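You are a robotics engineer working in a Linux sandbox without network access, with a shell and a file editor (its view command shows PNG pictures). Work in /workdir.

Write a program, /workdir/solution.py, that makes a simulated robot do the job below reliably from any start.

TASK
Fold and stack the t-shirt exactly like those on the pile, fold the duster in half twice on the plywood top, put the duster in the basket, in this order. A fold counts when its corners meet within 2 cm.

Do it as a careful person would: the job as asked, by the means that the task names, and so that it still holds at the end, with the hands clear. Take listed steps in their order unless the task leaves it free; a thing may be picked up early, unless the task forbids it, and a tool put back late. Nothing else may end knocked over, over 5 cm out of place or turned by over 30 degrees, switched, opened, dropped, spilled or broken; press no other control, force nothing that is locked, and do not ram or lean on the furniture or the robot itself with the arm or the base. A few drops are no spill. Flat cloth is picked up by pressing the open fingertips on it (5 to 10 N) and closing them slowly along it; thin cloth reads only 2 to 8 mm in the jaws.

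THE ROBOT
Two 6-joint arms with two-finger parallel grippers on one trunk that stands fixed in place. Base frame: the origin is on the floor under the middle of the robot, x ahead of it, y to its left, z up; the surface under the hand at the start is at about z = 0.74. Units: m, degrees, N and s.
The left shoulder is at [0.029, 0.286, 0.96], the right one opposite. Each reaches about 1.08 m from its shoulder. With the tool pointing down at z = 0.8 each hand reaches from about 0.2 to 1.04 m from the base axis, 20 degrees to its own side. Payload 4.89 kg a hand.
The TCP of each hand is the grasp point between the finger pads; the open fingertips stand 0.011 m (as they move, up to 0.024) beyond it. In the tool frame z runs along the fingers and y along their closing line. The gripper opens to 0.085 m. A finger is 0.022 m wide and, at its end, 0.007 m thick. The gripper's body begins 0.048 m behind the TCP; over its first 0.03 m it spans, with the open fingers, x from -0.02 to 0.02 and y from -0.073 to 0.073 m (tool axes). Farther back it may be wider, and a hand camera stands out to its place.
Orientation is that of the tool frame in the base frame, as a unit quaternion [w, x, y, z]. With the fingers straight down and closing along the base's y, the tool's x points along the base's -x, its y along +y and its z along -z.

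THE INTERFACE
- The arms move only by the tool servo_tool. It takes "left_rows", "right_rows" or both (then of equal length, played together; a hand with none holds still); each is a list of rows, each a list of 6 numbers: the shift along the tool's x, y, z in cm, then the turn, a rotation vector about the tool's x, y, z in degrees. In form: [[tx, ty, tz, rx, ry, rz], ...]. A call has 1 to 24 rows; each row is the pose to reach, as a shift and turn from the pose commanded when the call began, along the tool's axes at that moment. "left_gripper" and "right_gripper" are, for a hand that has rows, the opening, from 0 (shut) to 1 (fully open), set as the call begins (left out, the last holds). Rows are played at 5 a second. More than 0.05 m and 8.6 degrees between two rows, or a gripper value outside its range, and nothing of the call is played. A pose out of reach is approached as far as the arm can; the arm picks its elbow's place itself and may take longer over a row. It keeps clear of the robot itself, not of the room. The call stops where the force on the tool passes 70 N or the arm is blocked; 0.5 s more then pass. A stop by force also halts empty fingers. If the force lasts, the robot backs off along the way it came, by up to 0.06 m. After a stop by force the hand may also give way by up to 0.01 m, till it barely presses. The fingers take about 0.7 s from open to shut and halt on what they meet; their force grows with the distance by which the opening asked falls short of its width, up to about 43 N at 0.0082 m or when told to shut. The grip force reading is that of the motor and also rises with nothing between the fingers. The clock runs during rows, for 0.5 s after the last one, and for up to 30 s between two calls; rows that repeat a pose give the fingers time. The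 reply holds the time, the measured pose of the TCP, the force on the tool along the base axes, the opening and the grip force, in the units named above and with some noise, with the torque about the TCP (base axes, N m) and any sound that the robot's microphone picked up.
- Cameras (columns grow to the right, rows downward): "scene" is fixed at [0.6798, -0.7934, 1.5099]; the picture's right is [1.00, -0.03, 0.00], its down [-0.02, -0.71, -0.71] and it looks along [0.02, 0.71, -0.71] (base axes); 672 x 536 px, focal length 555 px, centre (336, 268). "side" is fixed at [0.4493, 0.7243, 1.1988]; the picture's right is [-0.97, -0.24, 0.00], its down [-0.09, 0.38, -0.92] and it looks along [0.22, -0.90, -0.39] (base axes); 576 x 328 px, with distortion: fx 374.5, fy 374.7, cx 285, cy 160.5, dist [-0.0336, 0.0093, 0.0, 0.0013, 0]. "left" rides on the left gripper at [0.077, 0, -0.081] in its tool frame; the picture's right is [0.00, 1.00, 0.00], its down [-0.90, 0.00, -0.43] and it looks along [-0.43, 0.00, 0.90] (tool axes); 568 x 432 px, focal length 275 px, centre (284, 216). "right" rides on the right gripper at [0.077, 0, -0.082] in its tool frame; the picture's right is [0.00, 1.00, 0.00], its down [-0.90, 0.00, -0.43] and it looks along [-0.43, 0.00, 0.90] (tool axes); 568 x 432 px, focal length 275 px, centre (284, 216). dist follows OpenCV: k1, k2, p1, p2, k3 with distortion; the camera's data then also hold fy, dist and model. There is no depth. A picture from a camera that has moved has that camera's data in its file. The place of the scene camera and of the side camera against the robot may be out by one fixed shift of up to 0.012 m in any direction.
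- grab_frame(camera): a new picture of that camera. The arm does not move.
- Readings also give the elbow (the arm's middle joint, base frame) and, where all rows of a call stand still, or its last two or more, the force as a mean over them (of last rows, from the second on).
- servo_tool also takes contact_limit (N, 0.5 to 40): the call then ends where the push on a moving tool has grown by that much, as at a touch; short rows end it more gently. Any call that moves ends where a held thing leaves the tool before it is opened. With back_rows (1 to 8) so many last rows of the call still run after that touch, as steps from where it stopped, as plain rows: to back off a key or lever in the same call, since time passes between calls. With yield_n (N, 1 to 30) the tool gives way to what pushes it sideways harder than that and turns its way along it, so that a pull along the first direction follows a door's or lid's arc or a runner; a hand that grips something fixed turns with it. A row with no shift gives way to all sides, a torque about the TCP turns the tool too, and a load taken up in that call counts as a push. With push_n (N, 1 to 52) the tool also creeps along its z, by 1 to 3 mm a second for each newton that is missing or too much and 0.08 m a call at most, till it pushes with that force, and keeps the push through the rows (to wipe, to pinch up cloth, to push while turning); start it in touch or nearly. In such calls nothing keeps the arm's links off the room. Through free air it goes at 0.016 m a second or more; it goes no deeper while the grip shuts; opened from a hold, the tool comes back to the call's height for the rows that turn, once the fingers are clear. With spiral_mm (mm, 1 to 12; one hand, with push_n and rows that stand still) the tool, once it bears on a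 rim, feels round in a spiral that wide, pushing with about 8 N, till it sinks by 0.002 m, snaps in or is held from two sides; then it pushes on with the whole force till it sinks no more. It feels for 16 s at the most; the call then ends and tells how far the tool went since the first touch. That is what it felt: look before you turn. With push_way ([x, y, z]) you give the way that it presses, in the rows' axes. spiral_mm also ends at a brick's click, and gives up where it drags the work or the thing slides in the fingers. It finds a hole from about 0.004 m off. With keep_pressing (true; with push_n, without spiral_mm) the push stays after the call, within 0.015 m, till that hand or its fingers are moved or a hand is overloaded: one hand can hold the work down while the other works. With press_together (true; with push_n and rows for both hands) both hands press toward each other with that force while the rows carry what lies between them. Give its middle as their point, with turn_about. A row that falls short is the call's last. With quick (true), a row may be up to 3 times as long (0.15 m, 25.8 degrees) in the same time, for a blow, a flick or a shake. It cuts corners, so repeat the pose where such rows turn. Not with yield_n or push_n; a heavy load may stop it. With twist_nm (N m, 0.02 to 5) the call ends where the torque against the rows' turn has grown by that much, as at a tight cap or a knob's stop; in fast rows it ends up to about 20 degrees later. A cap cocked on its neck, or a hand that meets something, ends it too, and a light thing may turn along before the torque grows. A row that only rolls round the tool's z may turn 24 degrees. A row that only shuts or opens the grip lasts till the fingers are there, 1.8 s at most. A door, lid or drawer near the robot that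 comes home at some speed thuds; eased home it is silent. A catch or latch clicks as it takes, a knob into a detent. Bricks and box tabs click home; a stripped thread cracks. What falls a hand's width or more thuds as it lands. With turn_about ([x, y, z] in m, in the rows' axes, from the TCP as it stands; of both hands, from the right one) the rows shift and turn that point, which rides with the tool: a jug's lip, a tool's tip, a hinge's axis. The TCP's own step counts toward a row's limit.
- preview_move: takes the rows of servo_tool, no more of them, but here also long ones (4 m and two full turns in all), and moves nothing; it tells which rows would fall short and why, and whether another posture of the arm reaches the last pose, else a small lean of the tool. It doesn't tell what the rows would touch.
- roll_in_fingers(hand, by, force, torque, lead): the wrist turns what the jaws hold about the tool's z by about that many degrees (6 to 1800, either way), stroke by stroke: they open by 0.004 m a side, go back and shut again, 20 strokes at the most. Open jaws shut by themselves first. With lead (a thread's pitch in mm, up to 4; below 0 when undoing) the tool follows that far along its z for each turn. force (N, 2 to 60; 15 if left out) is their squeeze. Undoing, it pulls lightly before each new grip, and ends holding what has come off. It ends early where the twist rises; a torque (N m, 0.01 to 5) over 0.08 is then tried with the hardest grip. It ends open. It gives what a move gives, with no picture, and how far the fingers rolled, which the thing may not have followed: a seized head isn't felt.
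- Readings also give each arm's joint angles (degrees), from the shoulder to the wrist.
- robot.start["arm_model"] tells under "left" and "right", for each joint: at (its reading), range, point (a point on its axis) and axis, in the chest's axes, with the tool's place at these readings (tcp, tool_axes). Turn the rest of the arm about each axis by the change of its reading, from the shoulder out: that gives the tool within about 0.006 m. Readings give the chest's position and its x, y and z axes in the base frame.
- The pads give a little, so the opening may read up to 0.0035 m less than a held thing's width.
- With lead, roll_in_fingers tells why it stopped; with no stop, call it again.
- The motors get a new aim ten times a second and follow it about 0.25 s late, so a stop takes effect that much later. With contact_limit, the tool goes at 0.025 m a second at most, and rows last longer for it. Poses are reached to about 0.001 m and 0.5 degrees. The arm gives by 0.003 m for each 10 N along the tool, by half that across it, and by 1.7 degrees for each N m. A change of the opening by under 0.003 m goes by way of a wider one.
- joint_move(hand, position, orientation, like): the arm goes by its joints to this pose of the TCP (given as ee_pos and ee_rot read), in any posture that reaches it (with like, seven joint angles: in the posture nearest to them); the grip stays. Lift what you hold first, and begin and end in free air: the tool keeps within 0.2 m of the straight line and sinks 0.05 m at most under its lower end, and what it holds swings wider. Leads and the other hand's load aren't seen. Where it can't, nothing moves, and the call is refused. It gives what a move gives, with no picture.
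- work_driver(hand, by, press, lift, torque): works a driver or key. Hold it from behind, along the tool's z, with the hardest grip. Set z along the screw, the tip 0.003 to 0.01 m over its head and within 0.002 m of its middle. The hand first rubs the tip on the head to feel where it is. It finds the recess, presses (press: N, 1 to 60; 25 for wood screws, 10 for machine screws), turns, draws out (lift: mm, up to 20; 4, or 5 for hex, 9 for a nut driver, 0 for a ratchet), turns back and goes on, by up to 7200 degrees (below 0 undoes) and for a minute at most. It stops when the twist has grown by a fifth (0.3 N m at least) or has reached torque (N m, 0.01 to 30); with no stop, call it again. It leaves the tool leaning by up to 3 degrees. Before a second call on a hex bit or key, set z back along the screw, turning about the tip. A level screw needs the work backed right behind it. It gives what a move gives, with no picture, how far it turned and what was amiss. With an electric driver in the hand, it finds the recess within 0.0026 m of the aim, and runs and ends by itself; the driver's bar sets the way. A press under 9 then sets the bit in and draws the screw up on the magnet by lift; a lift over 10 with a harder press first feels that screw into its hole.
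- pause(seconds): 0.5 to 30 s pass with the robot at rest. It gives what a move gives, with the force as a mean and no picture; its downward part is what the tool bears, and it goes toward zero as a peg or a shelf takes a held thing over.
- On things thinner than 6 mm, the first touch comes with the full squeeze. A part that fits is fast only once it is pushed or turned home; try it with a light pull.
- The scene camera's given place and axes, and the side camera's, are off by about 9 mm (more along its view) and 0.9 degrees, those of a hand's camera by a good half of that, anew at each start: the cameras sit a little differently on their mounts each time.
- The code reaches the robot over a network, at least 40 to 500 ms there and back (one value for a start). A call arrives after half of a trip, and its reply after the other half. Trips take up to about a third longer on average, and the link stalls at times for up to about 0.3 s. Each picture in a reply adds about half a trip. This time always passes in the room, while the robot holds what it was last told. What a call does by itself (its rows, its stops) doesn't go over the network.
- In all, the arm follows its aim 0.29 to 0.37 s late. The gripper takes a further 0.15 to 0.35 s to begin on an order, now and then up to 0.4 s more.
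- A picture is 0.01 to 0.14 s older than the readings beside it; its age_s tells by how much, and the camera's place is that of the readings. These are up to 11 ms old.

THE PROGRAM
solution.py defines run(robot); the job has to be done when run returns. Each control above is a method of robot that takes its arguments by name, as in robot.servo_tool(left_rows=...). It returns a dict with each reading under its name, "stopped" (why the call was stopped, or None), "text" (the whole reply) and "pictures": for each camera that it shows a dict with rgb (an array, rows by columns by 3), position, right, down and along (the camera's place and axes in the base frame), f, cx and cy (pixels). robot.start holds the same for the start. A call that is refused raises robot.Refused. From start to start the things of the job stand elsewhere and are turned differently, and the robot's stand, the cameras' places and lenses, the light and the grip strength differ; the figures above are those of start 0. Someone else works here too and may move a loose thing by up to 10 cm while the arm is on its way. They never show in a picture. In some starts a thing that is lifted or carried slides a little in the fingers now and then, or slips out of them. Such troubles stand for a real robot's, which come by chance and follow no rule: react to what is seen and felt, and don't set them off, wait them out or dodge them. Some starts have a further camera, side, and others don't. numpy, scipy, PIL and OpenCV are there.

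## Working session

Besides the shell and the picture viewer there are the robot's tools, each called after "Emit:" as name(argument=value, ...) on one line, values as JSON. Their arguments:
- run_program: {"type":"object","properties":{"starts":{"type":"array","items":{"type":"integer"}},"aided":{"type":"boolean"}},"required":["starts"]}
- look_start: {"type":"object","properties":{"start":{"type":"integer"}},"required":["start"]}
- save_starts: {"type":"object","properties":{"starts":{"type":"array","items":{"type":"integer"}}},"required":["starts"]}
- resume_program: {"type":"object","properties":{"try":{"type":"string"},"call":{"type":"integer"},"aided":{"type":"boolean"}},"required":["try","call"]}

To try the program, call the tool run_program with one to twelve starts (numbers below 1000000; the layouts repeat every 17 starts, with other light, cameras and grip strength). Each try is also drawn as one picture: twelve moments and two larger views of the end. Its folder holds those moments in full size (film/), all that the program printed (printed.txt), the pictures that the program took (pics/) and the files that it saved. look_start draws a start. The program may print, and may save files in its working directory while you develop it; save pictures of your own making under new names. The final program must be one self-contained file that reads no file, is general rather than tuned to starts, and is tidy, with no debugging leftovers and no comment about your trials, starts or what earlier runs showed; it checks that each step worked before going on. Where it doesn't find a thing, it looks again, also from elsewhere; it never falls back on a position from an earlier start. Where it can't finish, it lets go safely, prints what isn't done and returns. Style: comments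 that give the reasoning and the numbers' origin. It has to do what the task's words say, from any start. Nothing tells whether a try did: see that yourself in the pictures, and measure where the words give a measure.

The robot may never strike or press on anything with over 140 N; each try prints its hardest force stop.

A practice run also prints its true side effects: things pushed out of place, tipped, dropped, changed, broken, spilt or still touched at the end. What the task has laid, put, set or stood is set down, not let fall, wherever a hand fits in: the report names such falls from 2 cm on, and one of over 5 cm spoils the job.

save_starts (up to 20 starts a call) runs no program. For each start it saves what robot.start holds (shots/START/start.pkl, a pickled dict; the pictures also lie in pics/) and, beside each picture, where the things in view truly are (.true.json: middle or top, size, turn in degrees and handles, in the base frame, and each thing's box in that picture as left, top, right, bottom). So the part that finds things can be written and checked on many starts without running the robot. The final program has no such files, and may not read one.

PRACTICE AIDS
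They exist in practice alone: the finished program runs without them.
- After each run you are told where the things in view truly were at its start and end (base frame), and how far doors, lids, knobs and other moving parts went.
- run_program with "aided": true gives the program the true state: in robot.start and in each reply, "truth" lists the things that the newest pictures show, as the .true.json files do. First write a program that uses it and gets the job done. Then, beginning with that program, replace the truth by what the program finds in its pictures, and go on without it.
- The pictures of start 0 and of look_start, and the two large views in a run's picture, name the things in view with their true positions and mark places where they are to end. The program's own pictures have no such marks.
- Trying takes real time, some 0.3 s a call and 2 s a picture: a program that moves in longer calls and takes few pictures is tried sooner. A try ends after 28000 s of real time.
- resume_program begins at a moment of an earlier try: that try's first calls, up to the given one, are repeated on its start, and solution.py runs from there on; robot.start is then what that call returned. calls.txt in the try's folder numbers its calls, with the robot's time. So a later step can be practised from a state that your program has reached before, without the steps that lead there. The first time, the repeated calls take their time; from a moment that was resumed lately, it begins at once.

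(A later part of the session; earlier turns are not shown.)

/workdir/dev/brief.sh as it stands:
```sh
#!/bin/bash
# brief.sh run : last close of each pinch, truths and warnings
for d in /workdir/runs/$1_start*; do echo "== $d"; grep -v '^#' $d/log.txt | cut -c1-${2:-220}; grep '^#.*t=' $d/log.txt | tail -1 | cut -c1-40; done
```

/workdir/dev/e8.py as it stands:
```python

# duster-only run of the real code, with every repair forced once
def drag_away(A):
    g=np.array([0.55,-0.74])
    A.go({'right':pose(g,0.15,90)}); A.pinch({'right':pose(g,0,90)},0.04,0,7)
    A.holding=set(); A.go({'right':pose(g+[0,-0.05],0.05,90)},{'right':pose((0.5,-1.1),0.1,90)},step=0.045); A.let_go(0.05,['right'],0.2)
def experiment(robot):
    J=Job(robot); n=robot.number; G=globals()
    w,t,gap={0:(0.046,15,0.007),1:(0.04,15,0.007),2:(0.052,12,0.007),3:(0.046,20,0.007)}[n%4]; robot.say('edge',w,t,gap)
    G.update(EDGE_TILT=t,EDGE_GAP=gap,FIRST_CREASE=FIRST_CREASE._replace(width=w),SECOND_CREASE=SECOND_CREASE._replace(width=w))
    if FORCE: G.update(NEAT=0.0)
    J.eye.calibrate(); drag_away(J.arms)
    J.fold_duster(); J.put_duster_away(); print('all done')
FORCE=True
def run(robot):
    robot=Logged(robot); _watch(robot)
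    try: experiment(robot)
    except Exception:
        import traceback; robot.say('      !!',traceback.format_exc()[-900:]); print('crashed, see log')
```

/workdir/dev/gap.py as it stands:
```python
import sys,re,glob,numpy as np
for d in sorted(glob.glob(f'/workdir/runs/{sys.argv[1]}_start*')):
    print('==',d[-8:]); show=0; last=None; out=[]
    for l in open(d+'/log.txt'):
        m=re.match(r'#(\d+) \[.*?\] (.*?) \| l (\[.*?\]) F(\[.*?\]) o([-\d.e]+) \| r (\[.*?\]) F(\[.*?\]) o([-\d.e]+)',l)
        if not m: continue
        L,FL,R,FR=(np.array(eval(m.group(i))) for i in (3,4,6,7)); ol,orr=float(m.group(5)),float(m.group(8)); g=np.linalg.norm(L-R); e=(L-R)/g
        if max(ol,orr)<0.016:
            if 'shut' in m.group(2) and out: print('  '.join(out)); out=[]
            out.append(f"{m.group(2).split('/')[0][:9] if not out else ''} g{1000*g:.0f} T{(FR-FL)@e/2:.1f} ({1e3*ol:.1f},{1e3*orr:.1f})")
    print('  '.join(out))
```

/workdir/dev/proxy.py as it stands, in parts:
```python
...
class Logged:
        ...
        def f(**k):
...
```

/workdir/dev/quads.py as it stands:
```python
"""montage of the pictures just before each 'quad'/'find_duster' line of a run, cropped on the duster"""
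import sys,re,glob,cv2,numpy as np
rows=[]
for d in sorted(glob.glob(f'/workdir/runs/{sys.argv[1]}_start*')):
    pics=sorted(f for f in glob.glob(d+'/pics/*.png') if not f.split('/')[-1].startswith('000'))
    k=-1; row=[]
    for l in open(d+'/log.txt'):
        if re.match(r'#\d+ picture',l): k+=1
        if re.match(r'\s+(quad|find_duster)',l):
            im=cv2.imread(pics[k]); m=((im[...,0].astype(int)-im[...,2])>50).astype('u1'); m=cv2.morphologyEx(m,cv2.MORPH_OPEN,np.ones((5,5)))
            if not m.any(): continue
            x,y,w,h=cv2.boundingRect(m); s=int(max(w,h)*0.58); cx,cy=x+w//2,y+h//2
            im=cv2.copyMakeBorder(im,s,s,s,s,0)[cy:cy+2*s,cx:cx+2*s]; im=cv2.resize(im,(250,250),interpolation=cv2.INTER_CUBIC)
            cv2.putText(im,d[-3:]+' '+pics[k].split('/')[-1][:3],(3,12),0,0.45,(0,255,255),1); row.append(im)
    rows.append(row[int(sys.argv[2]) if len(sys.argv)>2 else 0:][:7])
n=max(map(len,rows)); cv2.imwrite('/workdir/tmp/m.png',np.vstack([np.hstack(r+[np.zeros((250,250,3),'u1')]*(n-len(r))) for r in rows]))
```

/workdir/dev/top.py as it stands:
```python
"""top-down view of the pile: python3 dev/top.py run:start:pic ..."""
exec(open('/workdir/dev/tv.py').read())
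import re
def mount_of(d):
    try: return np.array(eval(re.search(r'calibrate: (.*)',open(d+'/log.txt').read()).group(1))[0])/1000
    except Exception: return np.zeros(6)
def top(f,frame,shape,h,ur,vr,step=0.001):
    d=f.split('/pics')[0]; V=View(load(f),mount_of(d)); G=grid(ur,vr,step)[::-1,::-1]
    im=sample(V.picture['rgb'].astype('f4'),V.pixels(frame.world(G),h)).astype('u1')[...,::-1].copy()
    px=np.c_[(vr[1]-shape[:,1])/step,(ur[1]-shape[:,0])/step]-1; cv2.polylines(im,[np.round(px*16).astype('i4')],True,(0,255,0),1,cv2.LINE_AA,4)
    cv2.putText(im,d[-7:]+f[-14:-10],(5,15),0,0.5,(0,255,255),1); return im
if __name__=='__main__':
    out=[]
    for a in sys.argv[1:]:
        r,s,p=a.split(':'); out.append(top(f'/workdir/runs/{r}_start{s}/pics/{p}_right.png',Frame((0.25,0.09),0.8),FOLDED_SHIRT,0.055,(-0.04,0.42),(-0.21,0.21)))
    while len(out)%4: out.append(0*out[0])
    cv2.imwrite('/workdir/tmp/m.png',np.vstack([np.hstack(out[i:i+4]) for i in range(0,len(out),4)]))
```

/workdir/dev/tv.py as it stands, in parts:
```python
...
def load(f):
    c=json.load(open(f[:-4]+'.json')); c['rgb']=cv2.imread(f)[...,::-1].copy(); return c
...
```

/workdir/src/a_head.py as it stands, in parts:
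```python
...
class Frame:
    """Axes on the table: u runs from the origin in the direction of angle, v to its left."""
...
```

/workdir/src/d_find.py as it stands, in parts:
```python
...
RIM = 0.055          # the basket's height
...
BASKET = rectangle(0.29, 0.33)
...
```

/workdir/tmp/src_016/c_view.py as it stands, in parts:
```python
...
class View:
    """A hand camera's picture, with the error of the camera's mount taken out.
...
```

```bash
cd /workdir && dev/brief.sh 018 150 | grep -v 'has_moved: False' && python3 dev/gap.py 018 | cut -c1-170; python3 dev/quads.py 018 1
```

```text
== /workdir/runs/018_start238
edge 0.052 12 0.007
   calibrate: ([-2.9, -2.9, -11.8, -9.0, 2.1, -1.7], 0.158)
   pinch: [0.085, 0.0045]
   find_duster: [0.834, 0.082] 10.1 size [0.248, 0.284] worst [0.002, 0.006, 0.008]
   pinch: [0.0029, 0.0028]
   find_duster: [0.588, -0.32] 59.9 size [0.124, 0.284] worst [0.002, 0.004, 0.005]
   pinch: [0.0022, 0.0023]
   find_duster: [0.593, -0.324] 61.0 size [0.124, 0.284] worst [0.003, 0.008, 0.01]
   pinch: [0.0027, 0.0015]
   pinch: [0.002, 0.0044]
   pinch: [0.0037, 0.0041]
   PRINT fold the duster again: the fingers get no hold of the cloth
   find_duster: [0.592, -0.341] 63.9 size [0.124, 0.284] worst [0.01, 0.026, 0.027]
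   pinch: [0.0027, 0.0022]
   find_duster: [0.581, -0.309] 61.1 size [0.124, 0.284] worst [0.012, 0.025, 0.029]
   pinch: [0.002, 0.0024]
   find_duster: [0.591, -0.31] 59.2 size [0.124, 0.284] worst [0.01, 0.022, 0.027]
      !! Traceback (most recent call last):
  File "solution.py", line 1085, in run
    try: experiment(robot)
         ~~~~~~~~~~^^^^^^^
  File "solution.py", line 1081, in experiment
    J.fold_duster(); J.put_duster_away(); print('all done')
    ~~~~~~~~~~~~~^^
  File "solution.py", line 1058, in fold
    old_fold(self)
    ~~~~~~~~^^^^^^
  File "solution.py", line 861, in fold_duster
    self.packet = self.step("fold the duster again", half, find_half,
                  ~~~~~~~~~^^^^^^^^^^^^^^^^^^^^^^^^^^^^^^^^^^^^^^^^^^
                            partial(self.fold_again, place), self.find_packet)
                            ^^^^^^^^^^^^^^^^^^^^^^^^^^^^^^^^^^^^^^^^^^^^^^^^^^
  File "solution.py", line 731, in step
    raise Unfinished(f"couldn't {name}")
<run_path>.Unfinished: couldn't fold the duster again

   PRINT crashed, see log
#108 [970s t=258.4] <genexpr>/picture_fr
== /workdir/runs/018_start33
edge 0.04 15 0.007
   calibrate: ([1.0, 3.4, 12.1, -2.8, 3.9, -11.6], 0.154)
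   pinch: [0.0852, 0.0046]
   find_duster: [0.789, 0.097] -2.1 size [0.246, 0.283] worst [0.003, 0.007, 0.009]
   pinch: [0.0032, 0.0024]
   find_duster: [0.587, -0.321] 59.0 size [0.123, 0.283] worst [0.003, 0.004, 0.006]
   pinch: [0.0022, 0.0009]
   pinch: [0.0022, 0.0001]
   pinch: [0.0022, 0.0]
   PRINT tidy the duster: the fingers get no hold of the cloth
   find_duster: [0.587, -0.315] 62.1 size [0.123, 0.283] worst [0.002, 0.005, 0.007]
   pinch: [0.0075, 0.0072]
   find_duster: [0.57, -0.287] -31.1 size [0.141, 0.123] worst [0.002, 0.004, 0.008]
   pinch: [0.0054, 0.0049]
   find_duster: [0.568, -0.289] -30.6 size [0.141, 0.123] worst [0.002, 0.005, 0.007]
   find: [0.788, 0.094] -1.3 size [0.29, 0.33] worst [0.002, 0.007, 0.039]
   pinch: [0.0063, 0.0044]
   has_gone: False
   find_duster: [0.79, 0.092] -2.5 size [0.141, 0.123] worst [0.002, 0.006, 0.01]
   pinch: [0.0051, 0.0044]
   find_duster: [0.791, 0.087] -2.6 size [0.141, 0.123] worst [0.002, 0.006, 0.01]
   PRINT all done
#119 [1161s t=290.0] <genexpr>/picture_f
== /workdir/runs/018_start76
edge 0.046 15 0.007
   calibrate: ([-1.7, -4.0, 10.1, -2.2, -6.2, 1.5], 0.145)
   pinch: [0.0851, 0.0037]
   find_duster: [0.854, 0.063] 2.9 size [0.247, 0.283] worst [0.003, 0.007, 0.009]
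   pinch: [0.0024, 0.0029]
   find_duster: [0.585, -0.32] 60.0 size [0.123, 0.283] worst [0.002, 0.004, 0.005]
   pinch: [0.0024, 0.0065]
   pinch: [0.0024, 0.0055]
   find_duster: [0.583, -0.329] 56.5 size [0.123, 0.283] worst [0.004, 0.009, 0.01]
   pinch: [0.0033, 0.0056]
   pinch: [0.0041, 0.0056]
   pinch: [0.004, 0.0056]
   PRINT fold the duster again: the fingers get no hold of the cloth
   find_duster: [0.595, -0.314] 60.4 size [0.123, 0.283] worst [0.007, 0.016, 0.021]
   pinch: [0.0025, 0.0054]
   find_duster: [0.588, -0.321] 59.6 size [0.123, 0.283] worst [0.002, 0.006, 0.01]
   pinch: [0.0037, 0.0021]
   pinch: [0.0041, 0.005]
   pinch: [0.0039, 0.005]
   PRINT fold the duster again: the fingers get no hold of the cloth
   find_duster: [0.594, -0.32] 59.2 size [0.123, 0.283] worst [0.008, 0.025, 0.028]
   pinch: [0.003, 0.0022]
   find_duster: [0.583, -0.319] 55.4 size [0.123, 0.283] worst [0.01, 0.021, 0.025]
   pinch: [0.0032, 0.0031]
   find_duster: [0.58, -0.324] 57.2 size [0.123, 0.283] worst [0.007, 0.018, 0.022]
      !! Traceback (most recent call last):
  File "solution.py", line 1085, in run
    try: experiment(robot)
         ~~~~~~~~~~^^^^^^^
  File "solution.py", line 1081, in experiment
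    J.fold_duster(); J.put_duster_away(); print('all done')
    ~~~~~~~~~~~~~^^
  File "solution.py", line 1058, in fold
    old_fold(self)
    ~~~~~~~~^^^^^^
  File "solution.py", line 861, in fold_duster
    self.packet = self.step("fold the duster again", half, find_half,
                  ~~~~~~~~~^^^^^^^^^^^^^^^^^^^^^^^^^^^^^^^^^^^^^^^^^^
                            partial(self.fold_again, place), self.find_packet)
                            ^^^^^^^^^^^^^^^^^^^^^^^^^^^^^^^^^^^^^^^^^^^^^^^^^^
  File "solution.py", line 731, in step
    raise Unfinished(f"couldn't {name}")
<run_path>.Unfinished: couldn't fold the duster again

   PRINT crashed, see log
#152 [1485s t=421.1] <genexpr>/picture_f
== /workdir/runs/018_start83
edge 0.046 20 0.007
   calibrate: ([2.4, -2.5, -1.6, -3.8, 0.6, -11.0], 0.158)
   pinch: [0.085, 0.0035]
   find_duster: [0.788, 0.096] -1.7 size [0.248, 0.283] worst [0.003, 0.008, 0.009]
   pinch: [0.0032, 0.0027]
   find_duster: [0.587, -0.318] 59.4 size [0.124, 0.283] worst [0.002, 0.004, 0.006]
   pinch: [0.0023, 0.0002]
      !! stopped in row 1 (right hand): the held thing left the tool; the commanded pose is now the measured one [56.9, 66.7, 0.0, 41.0, 98.3, 107.7, 
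   pinch: [0.0023, 0.0]
   pinch: [0.0023, 0.0]
   PRINT tidy the duster: the fingers get no hold of the cloth
   find_duster: [0.585, -0.323] 56.9 size [0.124, 0.283] worst [0.003, 0.007, 0.008]
   pinch: [0.0068, 0.0042]
   find_duster: [0.565, -0.292] -31.7 size [0.142, 0.124] worst [0.002, 0.004, 0.006]
   pinch: [0.0055, 0.0043]
   find_duster: [0.569, -0.286] -29.9 size [0.142, 0.124] worst [0.001, 0.005, 0.007]
   find: [0.787, 0.093] -1.0 size [0.29, 0.33] worst [0.002, 0.007, 0.039]
   pinch: [0.0046, 0.0042]
   has_gone: False
   find_duster: [0.789, 0.094] -3.3 size [0.142, 0.124] worst [0.002, 0.007, 0.01]
   pinch: [0.0039, 0.004]
   find_duster: [0.792, 0.088] -4.1 size [0.142, 0.124] worst [0.002, 0.007, 0.012]
   PRINT all done
#118 [985s t=266.4] <genexpr>/picture_fr
== start238
pick_up g240 T-0.5 (2.9,2.8)   g241 T0.1 (2.9,2.8)   g241 T1.1 (2.9,2.8)   g238 T0.1 (2.9,2.8)   g241 T0.5 (2.9,2.8)
pick_up g232 T2.1 (2.2,2.3)   g232 T1.3 (2.2,2.3)   g232 T1.2 (2.2,2.3)   g232 T0.6 (2.2,2.3)
pick_up g93 T-0.2 (2.7,1.5)
pick_up g94 T1.2 (2.0,4.4)
pick_up g233 T0.4 (2.7,2.2)   g231 T0.2 (2.6,2.2)   g233 T0.1 (2.6,2.2)   g234 T-0.2 (2.6,2.2)
pick_up g232 T0.1 (2.0,2.4)   g232 T0.1 (2.0,2.4)   g234 T0.1 (2.0,2.4)   g233 T0.0 (2.0,2.4)
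== _start33
pick_up g239 T-0.3 (3.2,2.4)   g241 T1.5 (2.5,2.4)   g238 T0.4 (2.5,2.4)   g240 T0.6 (2.5,2.4)   g240 T1.3 (2.5,2.4)
pick_up g232 T0.3 (2.2,0.9)
pick_up g89 T-0.3 (7.5,7.2)   g88 T0.0 (6.5,6.0)   g91 T-0.2 (6.5,6.0)   g88 T0.1 (6.5,6.0)
pick_up g92 T-0.3 (5.4,4.9)   g89 T0.1 (4.5,4.4)   g93 T0.2 (4.5,4.4)   g89 T0.2 (4.5,4.4)
pick_up g91 T-0.5 (6.3,4.4)   g90 T0.3 (4.8,4.4)   g90 T-0.0 (4.2,4.4)   g91 T-0.6 (4.2,4.4)   g89 T0.5 (4.9,4.4)
pick_up g91 T-0.1 (5.1,4.4)   g91 T-0.0 (3.4,4.4)   g89 T-0.3 (3.4,4.4)   g88 T0.0 (4.0,4.4)
== _start76
pick_up g240 T-0.2 (2.4,2.9)   g238 T-0.1 (2.4,2.9)   g239 T0.1 (2.4,2.9)   g241 T-0.3 (2.4,2.9)   g241 T0.1 (2.4,2.9)
pick_up g230 T4.0 (2.4,6.5)   g232 T-0.1 (2.4,2.5)   g232 T0.6 (2.4,2.5)   g233 T0.0 (2.4,2.5)
pick_up g92 T-0.1 (3.3,5.6)
pick_up g234 T-0.2 (2.5,5.4)   g236 T-0.2 (2.5,2.8)   g234 T0.1 (2.5,2.8)   g234 T0.2 (2.5,2.8)
pick_up g92 T1.3 (3.7,2.1)
pick_up g91 T2.0 (4.1,5.0)
pick_up g235 T0.0 (3.0,2.2)   g235 T-0.4 (2.5,2.2)   g232 T-0.5 (2.5,2.2)   g235 T-0.4 (2.9,2.2)
pick_up g232 T-0.2 (3.2,3.1)   g232 T0.4 (3.2,2.9)   g233 T-0.0 (3.2,2.9)   g233 T-0.1 (3.2,2.9)
== _start83
pick_up g239 T0.6 (3.2,2.7)   g239 T0.2 (3.2,2.7)   g238 T-0.2 (3.2,2.7)   g237 T0.3 (3.2,2.7)   g239 T0.2 (3.2,2.7)
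pick_up g233 T1.5 (2.3,0.2)
pick_up g92 T0.6 (6.8,4.2)   g92 T0.6 (2.9,4.2)   g95 T-0.1 (2.9,4.2)   g90 T-0.2 (2.9,4.2)
pick_up g94 T0.1 (5.5,4.3)   g95 T0.5 (3.6,4.3)   g98 T0.1 (3.6,4.3)   g94 T0.5 (4.1,4.3)
pick_up g92 T-0.5 (4.6,4.2)   g95 T-0.0 (4.4,4.2)   g92 T0.1 (4.4,4.2)   g91 T-1.0 (4.4,4.2)   g89 T-0.4 (4.4,4.2)
pick_up g92 T-0.1 (3.9,4.0)   g91 T0.6 (2.1,3.6)   g89 T0.3 (2.1,3.6)   g91 T-0.5 (2.9,3.6)
```

View /workdir/tmp/m.png

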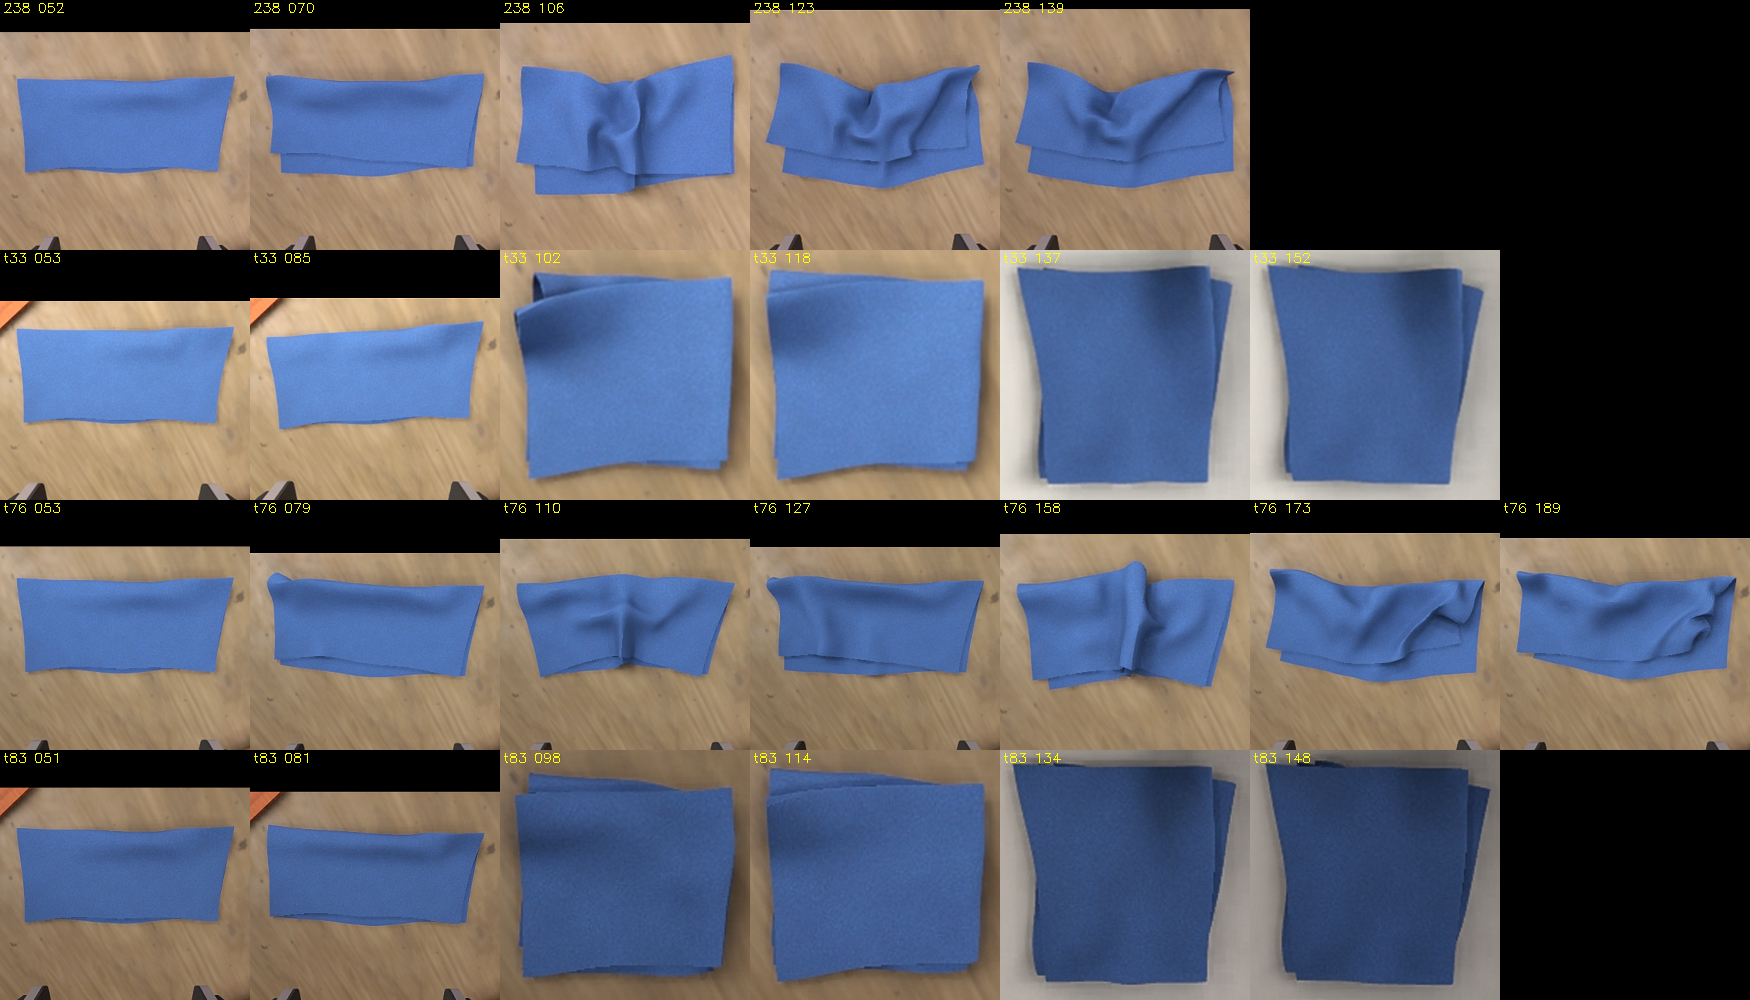

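```bash
cd /workdir; ls runs/012_start6/pics/*_right.png | xargs -n1 basename | tr '\n' ' '; python3 - <<'EOF'
import cv2,numpy as np,glob,json
ims=[]
for s in ('6','1','8'):
    fs=[f for f in sorted(glob.glob(f'/workdir/runs/012_start{s}/pics/*_right.png')) if json.load(open(f.replace('.png','.json')))['position'][2]<0.90 and json.load(open(f.replace('.png','.json')))['along'][2]>-0.8][:2]
    ims.append(np.vstack([cv2.imread(f)[:330] for f in fs]))
cv2.imwrite('/workdir/tmp/m.png',np.hstack(ims))
EOF
sed -n '/has_gone/,$p' runs/018_start33/log.txt | grep '^#.*t=' | sed -E 's/\[[0-9]+s //' | cut -c1-175 | head -18
```

```text
000_right.png 002_right.png 005_right.png 007_right.png 010_right.png 012_right.png 027_right.png 049_right.png 065_right.png 068_right.png 070_right.png 079_right.png 093_right.png #102 t=251.1] lay_in_basket/carry/go | l [0.875, 0.136, 0.934] F[0.0, 0.7, 0.3] o0.0042 | r [0.873, 0.045, 0.932] F[-0.4, -0.4, -0.2] o0.0044
#103 t=254.5] lay_in_basket/carry/go | l [0.729, 0.139, 0.782] F[-0.2, -0.5, 1.6] o0.0049 | r [0.729, 0.05, 0.781] F[-0.5, 0.5, -0.1] o0.0044
#104 t=256.4] lay_in_basket/let_go/go | l [0.729, 0.139, 0.782] F[0.8, -0.1, -0.4] o0.0276 | r [0.729, 0.05, 0.781] F[0.6, 0.1, -0.2] o0.0283
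#105 t=258.4] lay_in_basket/let_go/go | l [0.73, 0.139, 0.931] F[-0.1, -0.4, -0.9] o0.0276 | r [0.728, 0.05, 0.932] F[-0.1, 0.3, 0.1] o0.0283
#106 t=262.4] <genexpr>/picture_from/go | l [0.42, 0.33, 1.093] F[0.5, -0.2, 0.5] o0.0851 | r [0.741, 0.093, 0.946] F[0.6, -0.2, 0.1] o0.0853
#108 t=267.0] take_by_crease/pick_up/go | l [0.725, 0.142, 0.851] F[-0.7, -0.2, -0.5] o0.0851 | r [0.725, 0.049, 0.852] F[0.7, -0.5, 0.6] o0.0853
#110 t=268.9] new/pinch/go | l [0.725, 0.142, 0.781] F[0.5, -0.6, -0.6] o0.0395 | r [0.724, 0.049, 0.781] F[0.2, 0.3, 0.1] o0.0402
#111 t=270.5] pick_up/new/pinch push | l [0.727, 0.142, 0.774] F[-1.3, 2.4, 6.7] o0.0401 | r [0.727, 0.05, 0.774] F[-2.6, -1.9, 4.8] o0.0405
#112 t=272.3] pick_up/new/pinch push | l [0.728, 0.142, 0.773] F[-0.6, 0.5, 6.0] o0.02 | r [0.727, 0.05, 0.773] F[-0.5, -2.5, 6.1] o0.0197
#113 t=274.5] pick_up/new/pinch shut | l [0.727, 0.142, 0.776] F[1.4, 0.1, 6.3] o0.0051 | r [0.727, 0.051, 0.772] F[0.0, -0.1, 4.3] o0.0044
#114 t=276.5] pick_up/carry/go | l [0.809, 0.141, 0.903] F[0.1, 0.0, 1.0] o0.0034 | r [0.81, 0.05, 0.905] F[-1.5, -0.1, -0.2] o0.0044
#115 t=278.9] lay_in_basket/carry/go | l [0.874, 0.137, 0.931] F[0.3, 0.8, 0.7] o0.0034 | r [0.875, 0.048, 0.933] F[0.5, 0.1, 0.4] o0.0044
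#116 t=282.0] lay_in_basket/carry/go | l [0.732, 0.139, 0.782] F[0.6, 0.0, 2.2] o0.004 | r [0.729, 0.051, 0.781] F[0.0, 0.1, 0.1] o0.0044
#117 t=284.0] lay_in_basket/let_go/go | l [0.732, 0.139, 0.78] F[-0.2, -1.0, 0.3] o0.0281 | r [0.729, 0.051, 0.78] F[0.4, 0.5, -0.5] o0.0283
#118 t=286.0] lay_in_basket/let_go/go | l [0.732, 0.14, 0.928] F[0.0, -0.8, 0.3] o0.0281 | r [0.729, 0.05, 0.929] F[-0.5, -0.5, -0.2] o0.0283
#119 t=290.0] <genexpr>/picture_from/go | l [0.421, 0.329, 1.093] F[-0.5, 0.2, 0.1] o0.0853 | r [0.741, 0.094, 0.946] F[0.4, 0.2, -0.7] o0.0853
```

View /workdir/tmp/m.png

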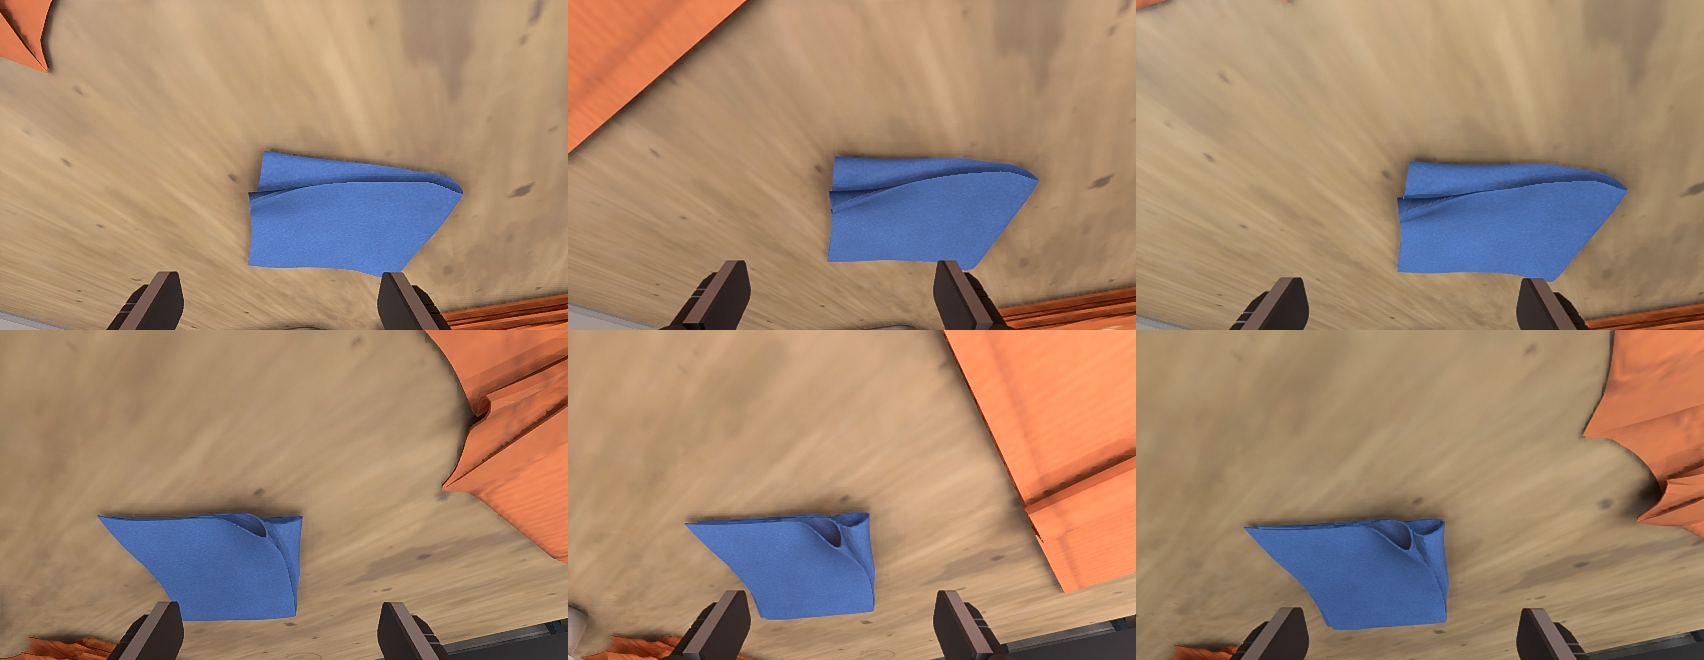

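```bash
cd /workdir && cat dev/tv.py | head -20; cat > tmp/b.py <<'EOF'
exec(open('/workdir/dev/top.py').read().split("if __name__")[0])
import glob
out=[]
for s,F in (('33',Frame((0.785,0.097),0)),):
    d=f'/workdir/runs/018_start{s}'
    fs=sorted(glob.glob(d+'/pics/*_right.png'))[-6:]
    print(fs)
    for f in fs:
        V=View(load(f)); 
        if V.place[0]>0.62: out.append(top(f,F,BASKET,RIM,(-0.2,0.2),(-0.2,0.2)))
cv2.imwrite('/workdir/tmp/m.png',np.hstack(out[:5]))
EOF
python3 tmp/b.py
```

```text
import sys,json,glob,time
SRC=''.join(open(f).read() for f in sorted(glob.glob('/workdir/src/[a-z]_*.py')))
exec(SRC)
def load(f):
    c=json.load(open(f[:-4]+'.json')); c['rgb']=cv2.imread(f)[...,::-1].copy(); return c
def truth(s): return {t['name']:t for t in reversed(json.load(open(f'/workdir/shots/{s}/pics/000_scene.true.json'))['things'])}
['/workdir/runs/018_start33/pics/120_right.png', '/workdir/runs/018_start33/pics/122_right.png', '/workdir/runs/018_start33/pics/130_right.png', '/workdir/runs/018_start33/pics/137_right.png', '/workdir/runs/018_start33/pics/140_right.png', '/workdir/runs/018_start33/pics/152_right.png']
```

View /workdir/tmp/m.png

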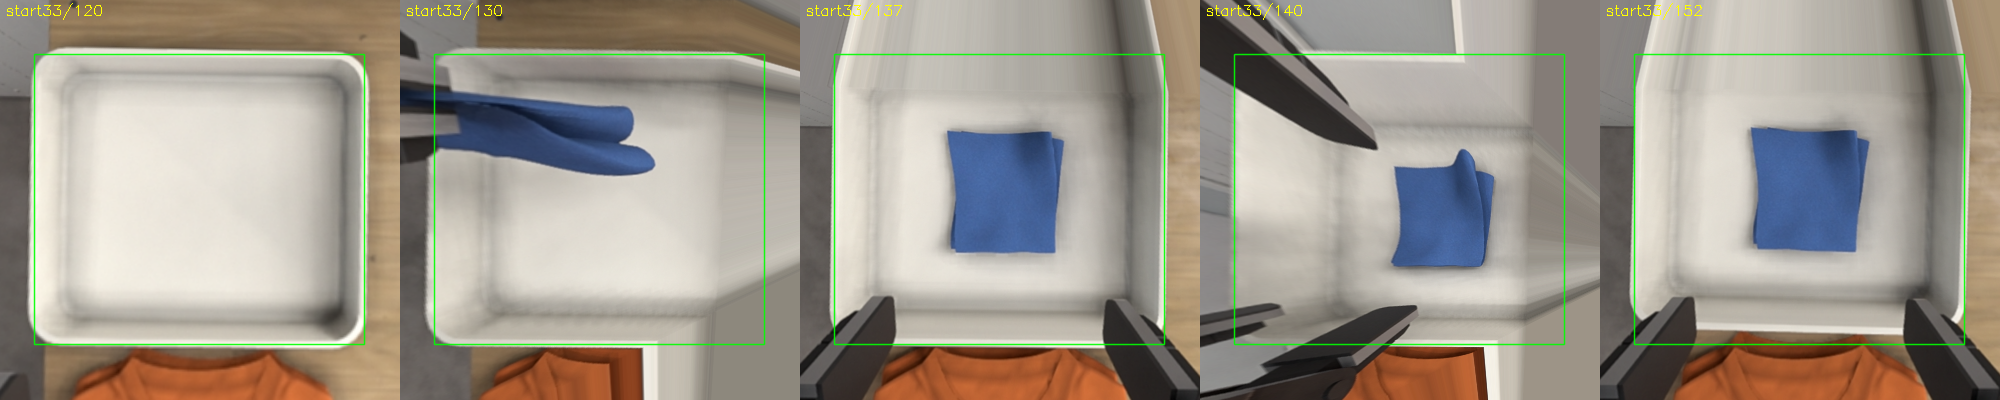

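```bash
cd /workdir && ls -la . src dev && wc -l src/*.py
```

```text
.:
total 100
drwxr-xr-x 10 agent agent  4096 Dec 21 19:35 .
drwxr-xr-x 22 root  root   4096 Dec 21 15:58 ..
drwxr-xr-x  2 agent agent  4096 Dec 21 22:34 __pycache__
drwxr-xr-x  2 agent agent  4096 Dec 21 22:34 dev
drwxr-xr-x  2 agent agent  4096 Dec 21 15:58 pics
drwxr-xr-x 84 agent agent  4096 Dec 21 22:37 runs
drwxr-xr-x 19 agent agent  4096 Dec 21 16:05 shots
-rw-r--r--  1 agent agent 54379 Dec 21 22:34 solution.py
drwxr-xr-x  2 agent agent  4096 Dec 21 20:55 src
drwxr-xr-x  3 agent agent  4096 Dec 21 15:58 start0
drwxr-xr-x 11 agent agent  4096 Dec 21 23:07 tmp

dev:
total 168
drwxr-xr-x  2 agent agent 4096 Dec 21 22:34 .
drwxr-xr-x 10 agent agent 4096 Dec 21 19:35 ..
-rwxr-xr-x  1 agent agent  225 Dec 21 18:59 brief.sh
-rwxr-xr-x  1 agent agent  174 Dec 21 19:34 build.sh
-rw-r--r--  1 agent agent 1078 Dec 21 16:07 e1.py
-rw-r--r--  1 agent agent  573 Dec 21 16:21 e2.py
-rw-r--r--  1 agent agent 6515 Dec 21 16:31 e3.py
-rw-r--r--  1 agent agent 7930 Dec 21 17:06 e4.py
-rw-r--r--  1 agent agent 8191 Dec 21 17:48 e5.py
-rw-r--r--  1 agent agent 8191 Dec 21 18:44 e5_good_shirt.py
-rw-r--r--  1 agent agent 5471 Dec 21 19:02 e6.py
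-rw-r--r--  1 agent agent 4693 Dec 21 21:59 e7.py
-rw-r--r--  1 agent agent 1003 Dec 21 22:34 e8.py
-rw-r--r--  1 agent agent  744 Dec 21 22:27 gap.py
-rw-r--r--  1 agent agent 2576 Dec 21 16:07 lib0.py
-rw-r--r--  1 agent agent 6576 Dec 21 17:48 lib1.py
-rw-r--r--  1 agent agent 1235 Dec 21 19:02 m6.py
-rw-r--r--  1 agent agent 2596 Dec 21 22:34 m7.py
-rw-r--r--  1 agent agent 1548 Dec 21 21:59 m8.py
-rw-r--r--  1 agent agent 5290 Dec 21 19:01 mock.py
-rw-r--r--  1 agent agent  806 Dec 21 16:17 mont.py
-rw-r--r--  1 agent agent 1472 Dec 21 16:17 ortho.py
-rw-r--r--  1 agent agent   10 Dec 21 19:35 peek.py
-rw-r--r--  1 agent agent 1471 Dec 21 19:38 proxy.py
-rw-r--r--  1 agent agent 1163 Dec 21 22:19 quads.py
-rw-r--r--  1 agent agent  371 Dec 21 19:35 survey.py
-rw-r--r--  1 agent agent 1137 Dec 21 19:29 t1.py
-rw-r--r--  1 agent agent 2128 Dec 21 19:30 t2.py
-rw-r--r--  1 agent agent  865 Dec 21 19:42 t3.py
-rw-r--r--  1 agent agent 1575 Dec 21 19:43 t4.py
-rw-r--r--  1 agent agent 1105 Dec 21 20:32 top.py
-rw-r--r--  1 agent agent  348 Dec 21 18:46 tv.py
-rw-r--r--  1 agent agent  331 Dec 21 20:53 vary.py
-rw-r--r--  1 agent agent 2004 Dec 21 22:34 watch.py

src:
total 68
drwxr-xr-x  2 agent agent  4096 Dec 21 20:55 .
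drwxr-xr-x 10 agent agent  4096 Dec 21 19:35 ..
-rw-r--r--  1 agent agent  2372 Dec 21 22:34 a_head.py
-rw-r--r--  1 agent agent  8876 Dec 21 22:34 b_arms.py
-rw-r--r--  1 agent agent  5629 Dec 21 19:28 c_view.py
-rw-r--r--  1 agent agent  4948 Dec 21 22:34 d_find.py
-rw-r--r--  1 agent agent  7949 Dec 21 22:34 e_eye.py
-rw-r--r--  1 agent agent 20127 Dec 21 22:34 f_job.py
   67 src/a_head.py
  175 src/b_arms.py
  109 src/c_view.py
  106 src/d_find.py
  161 src/e_eye.py
  391 src/f_job.py
 1009 total
```

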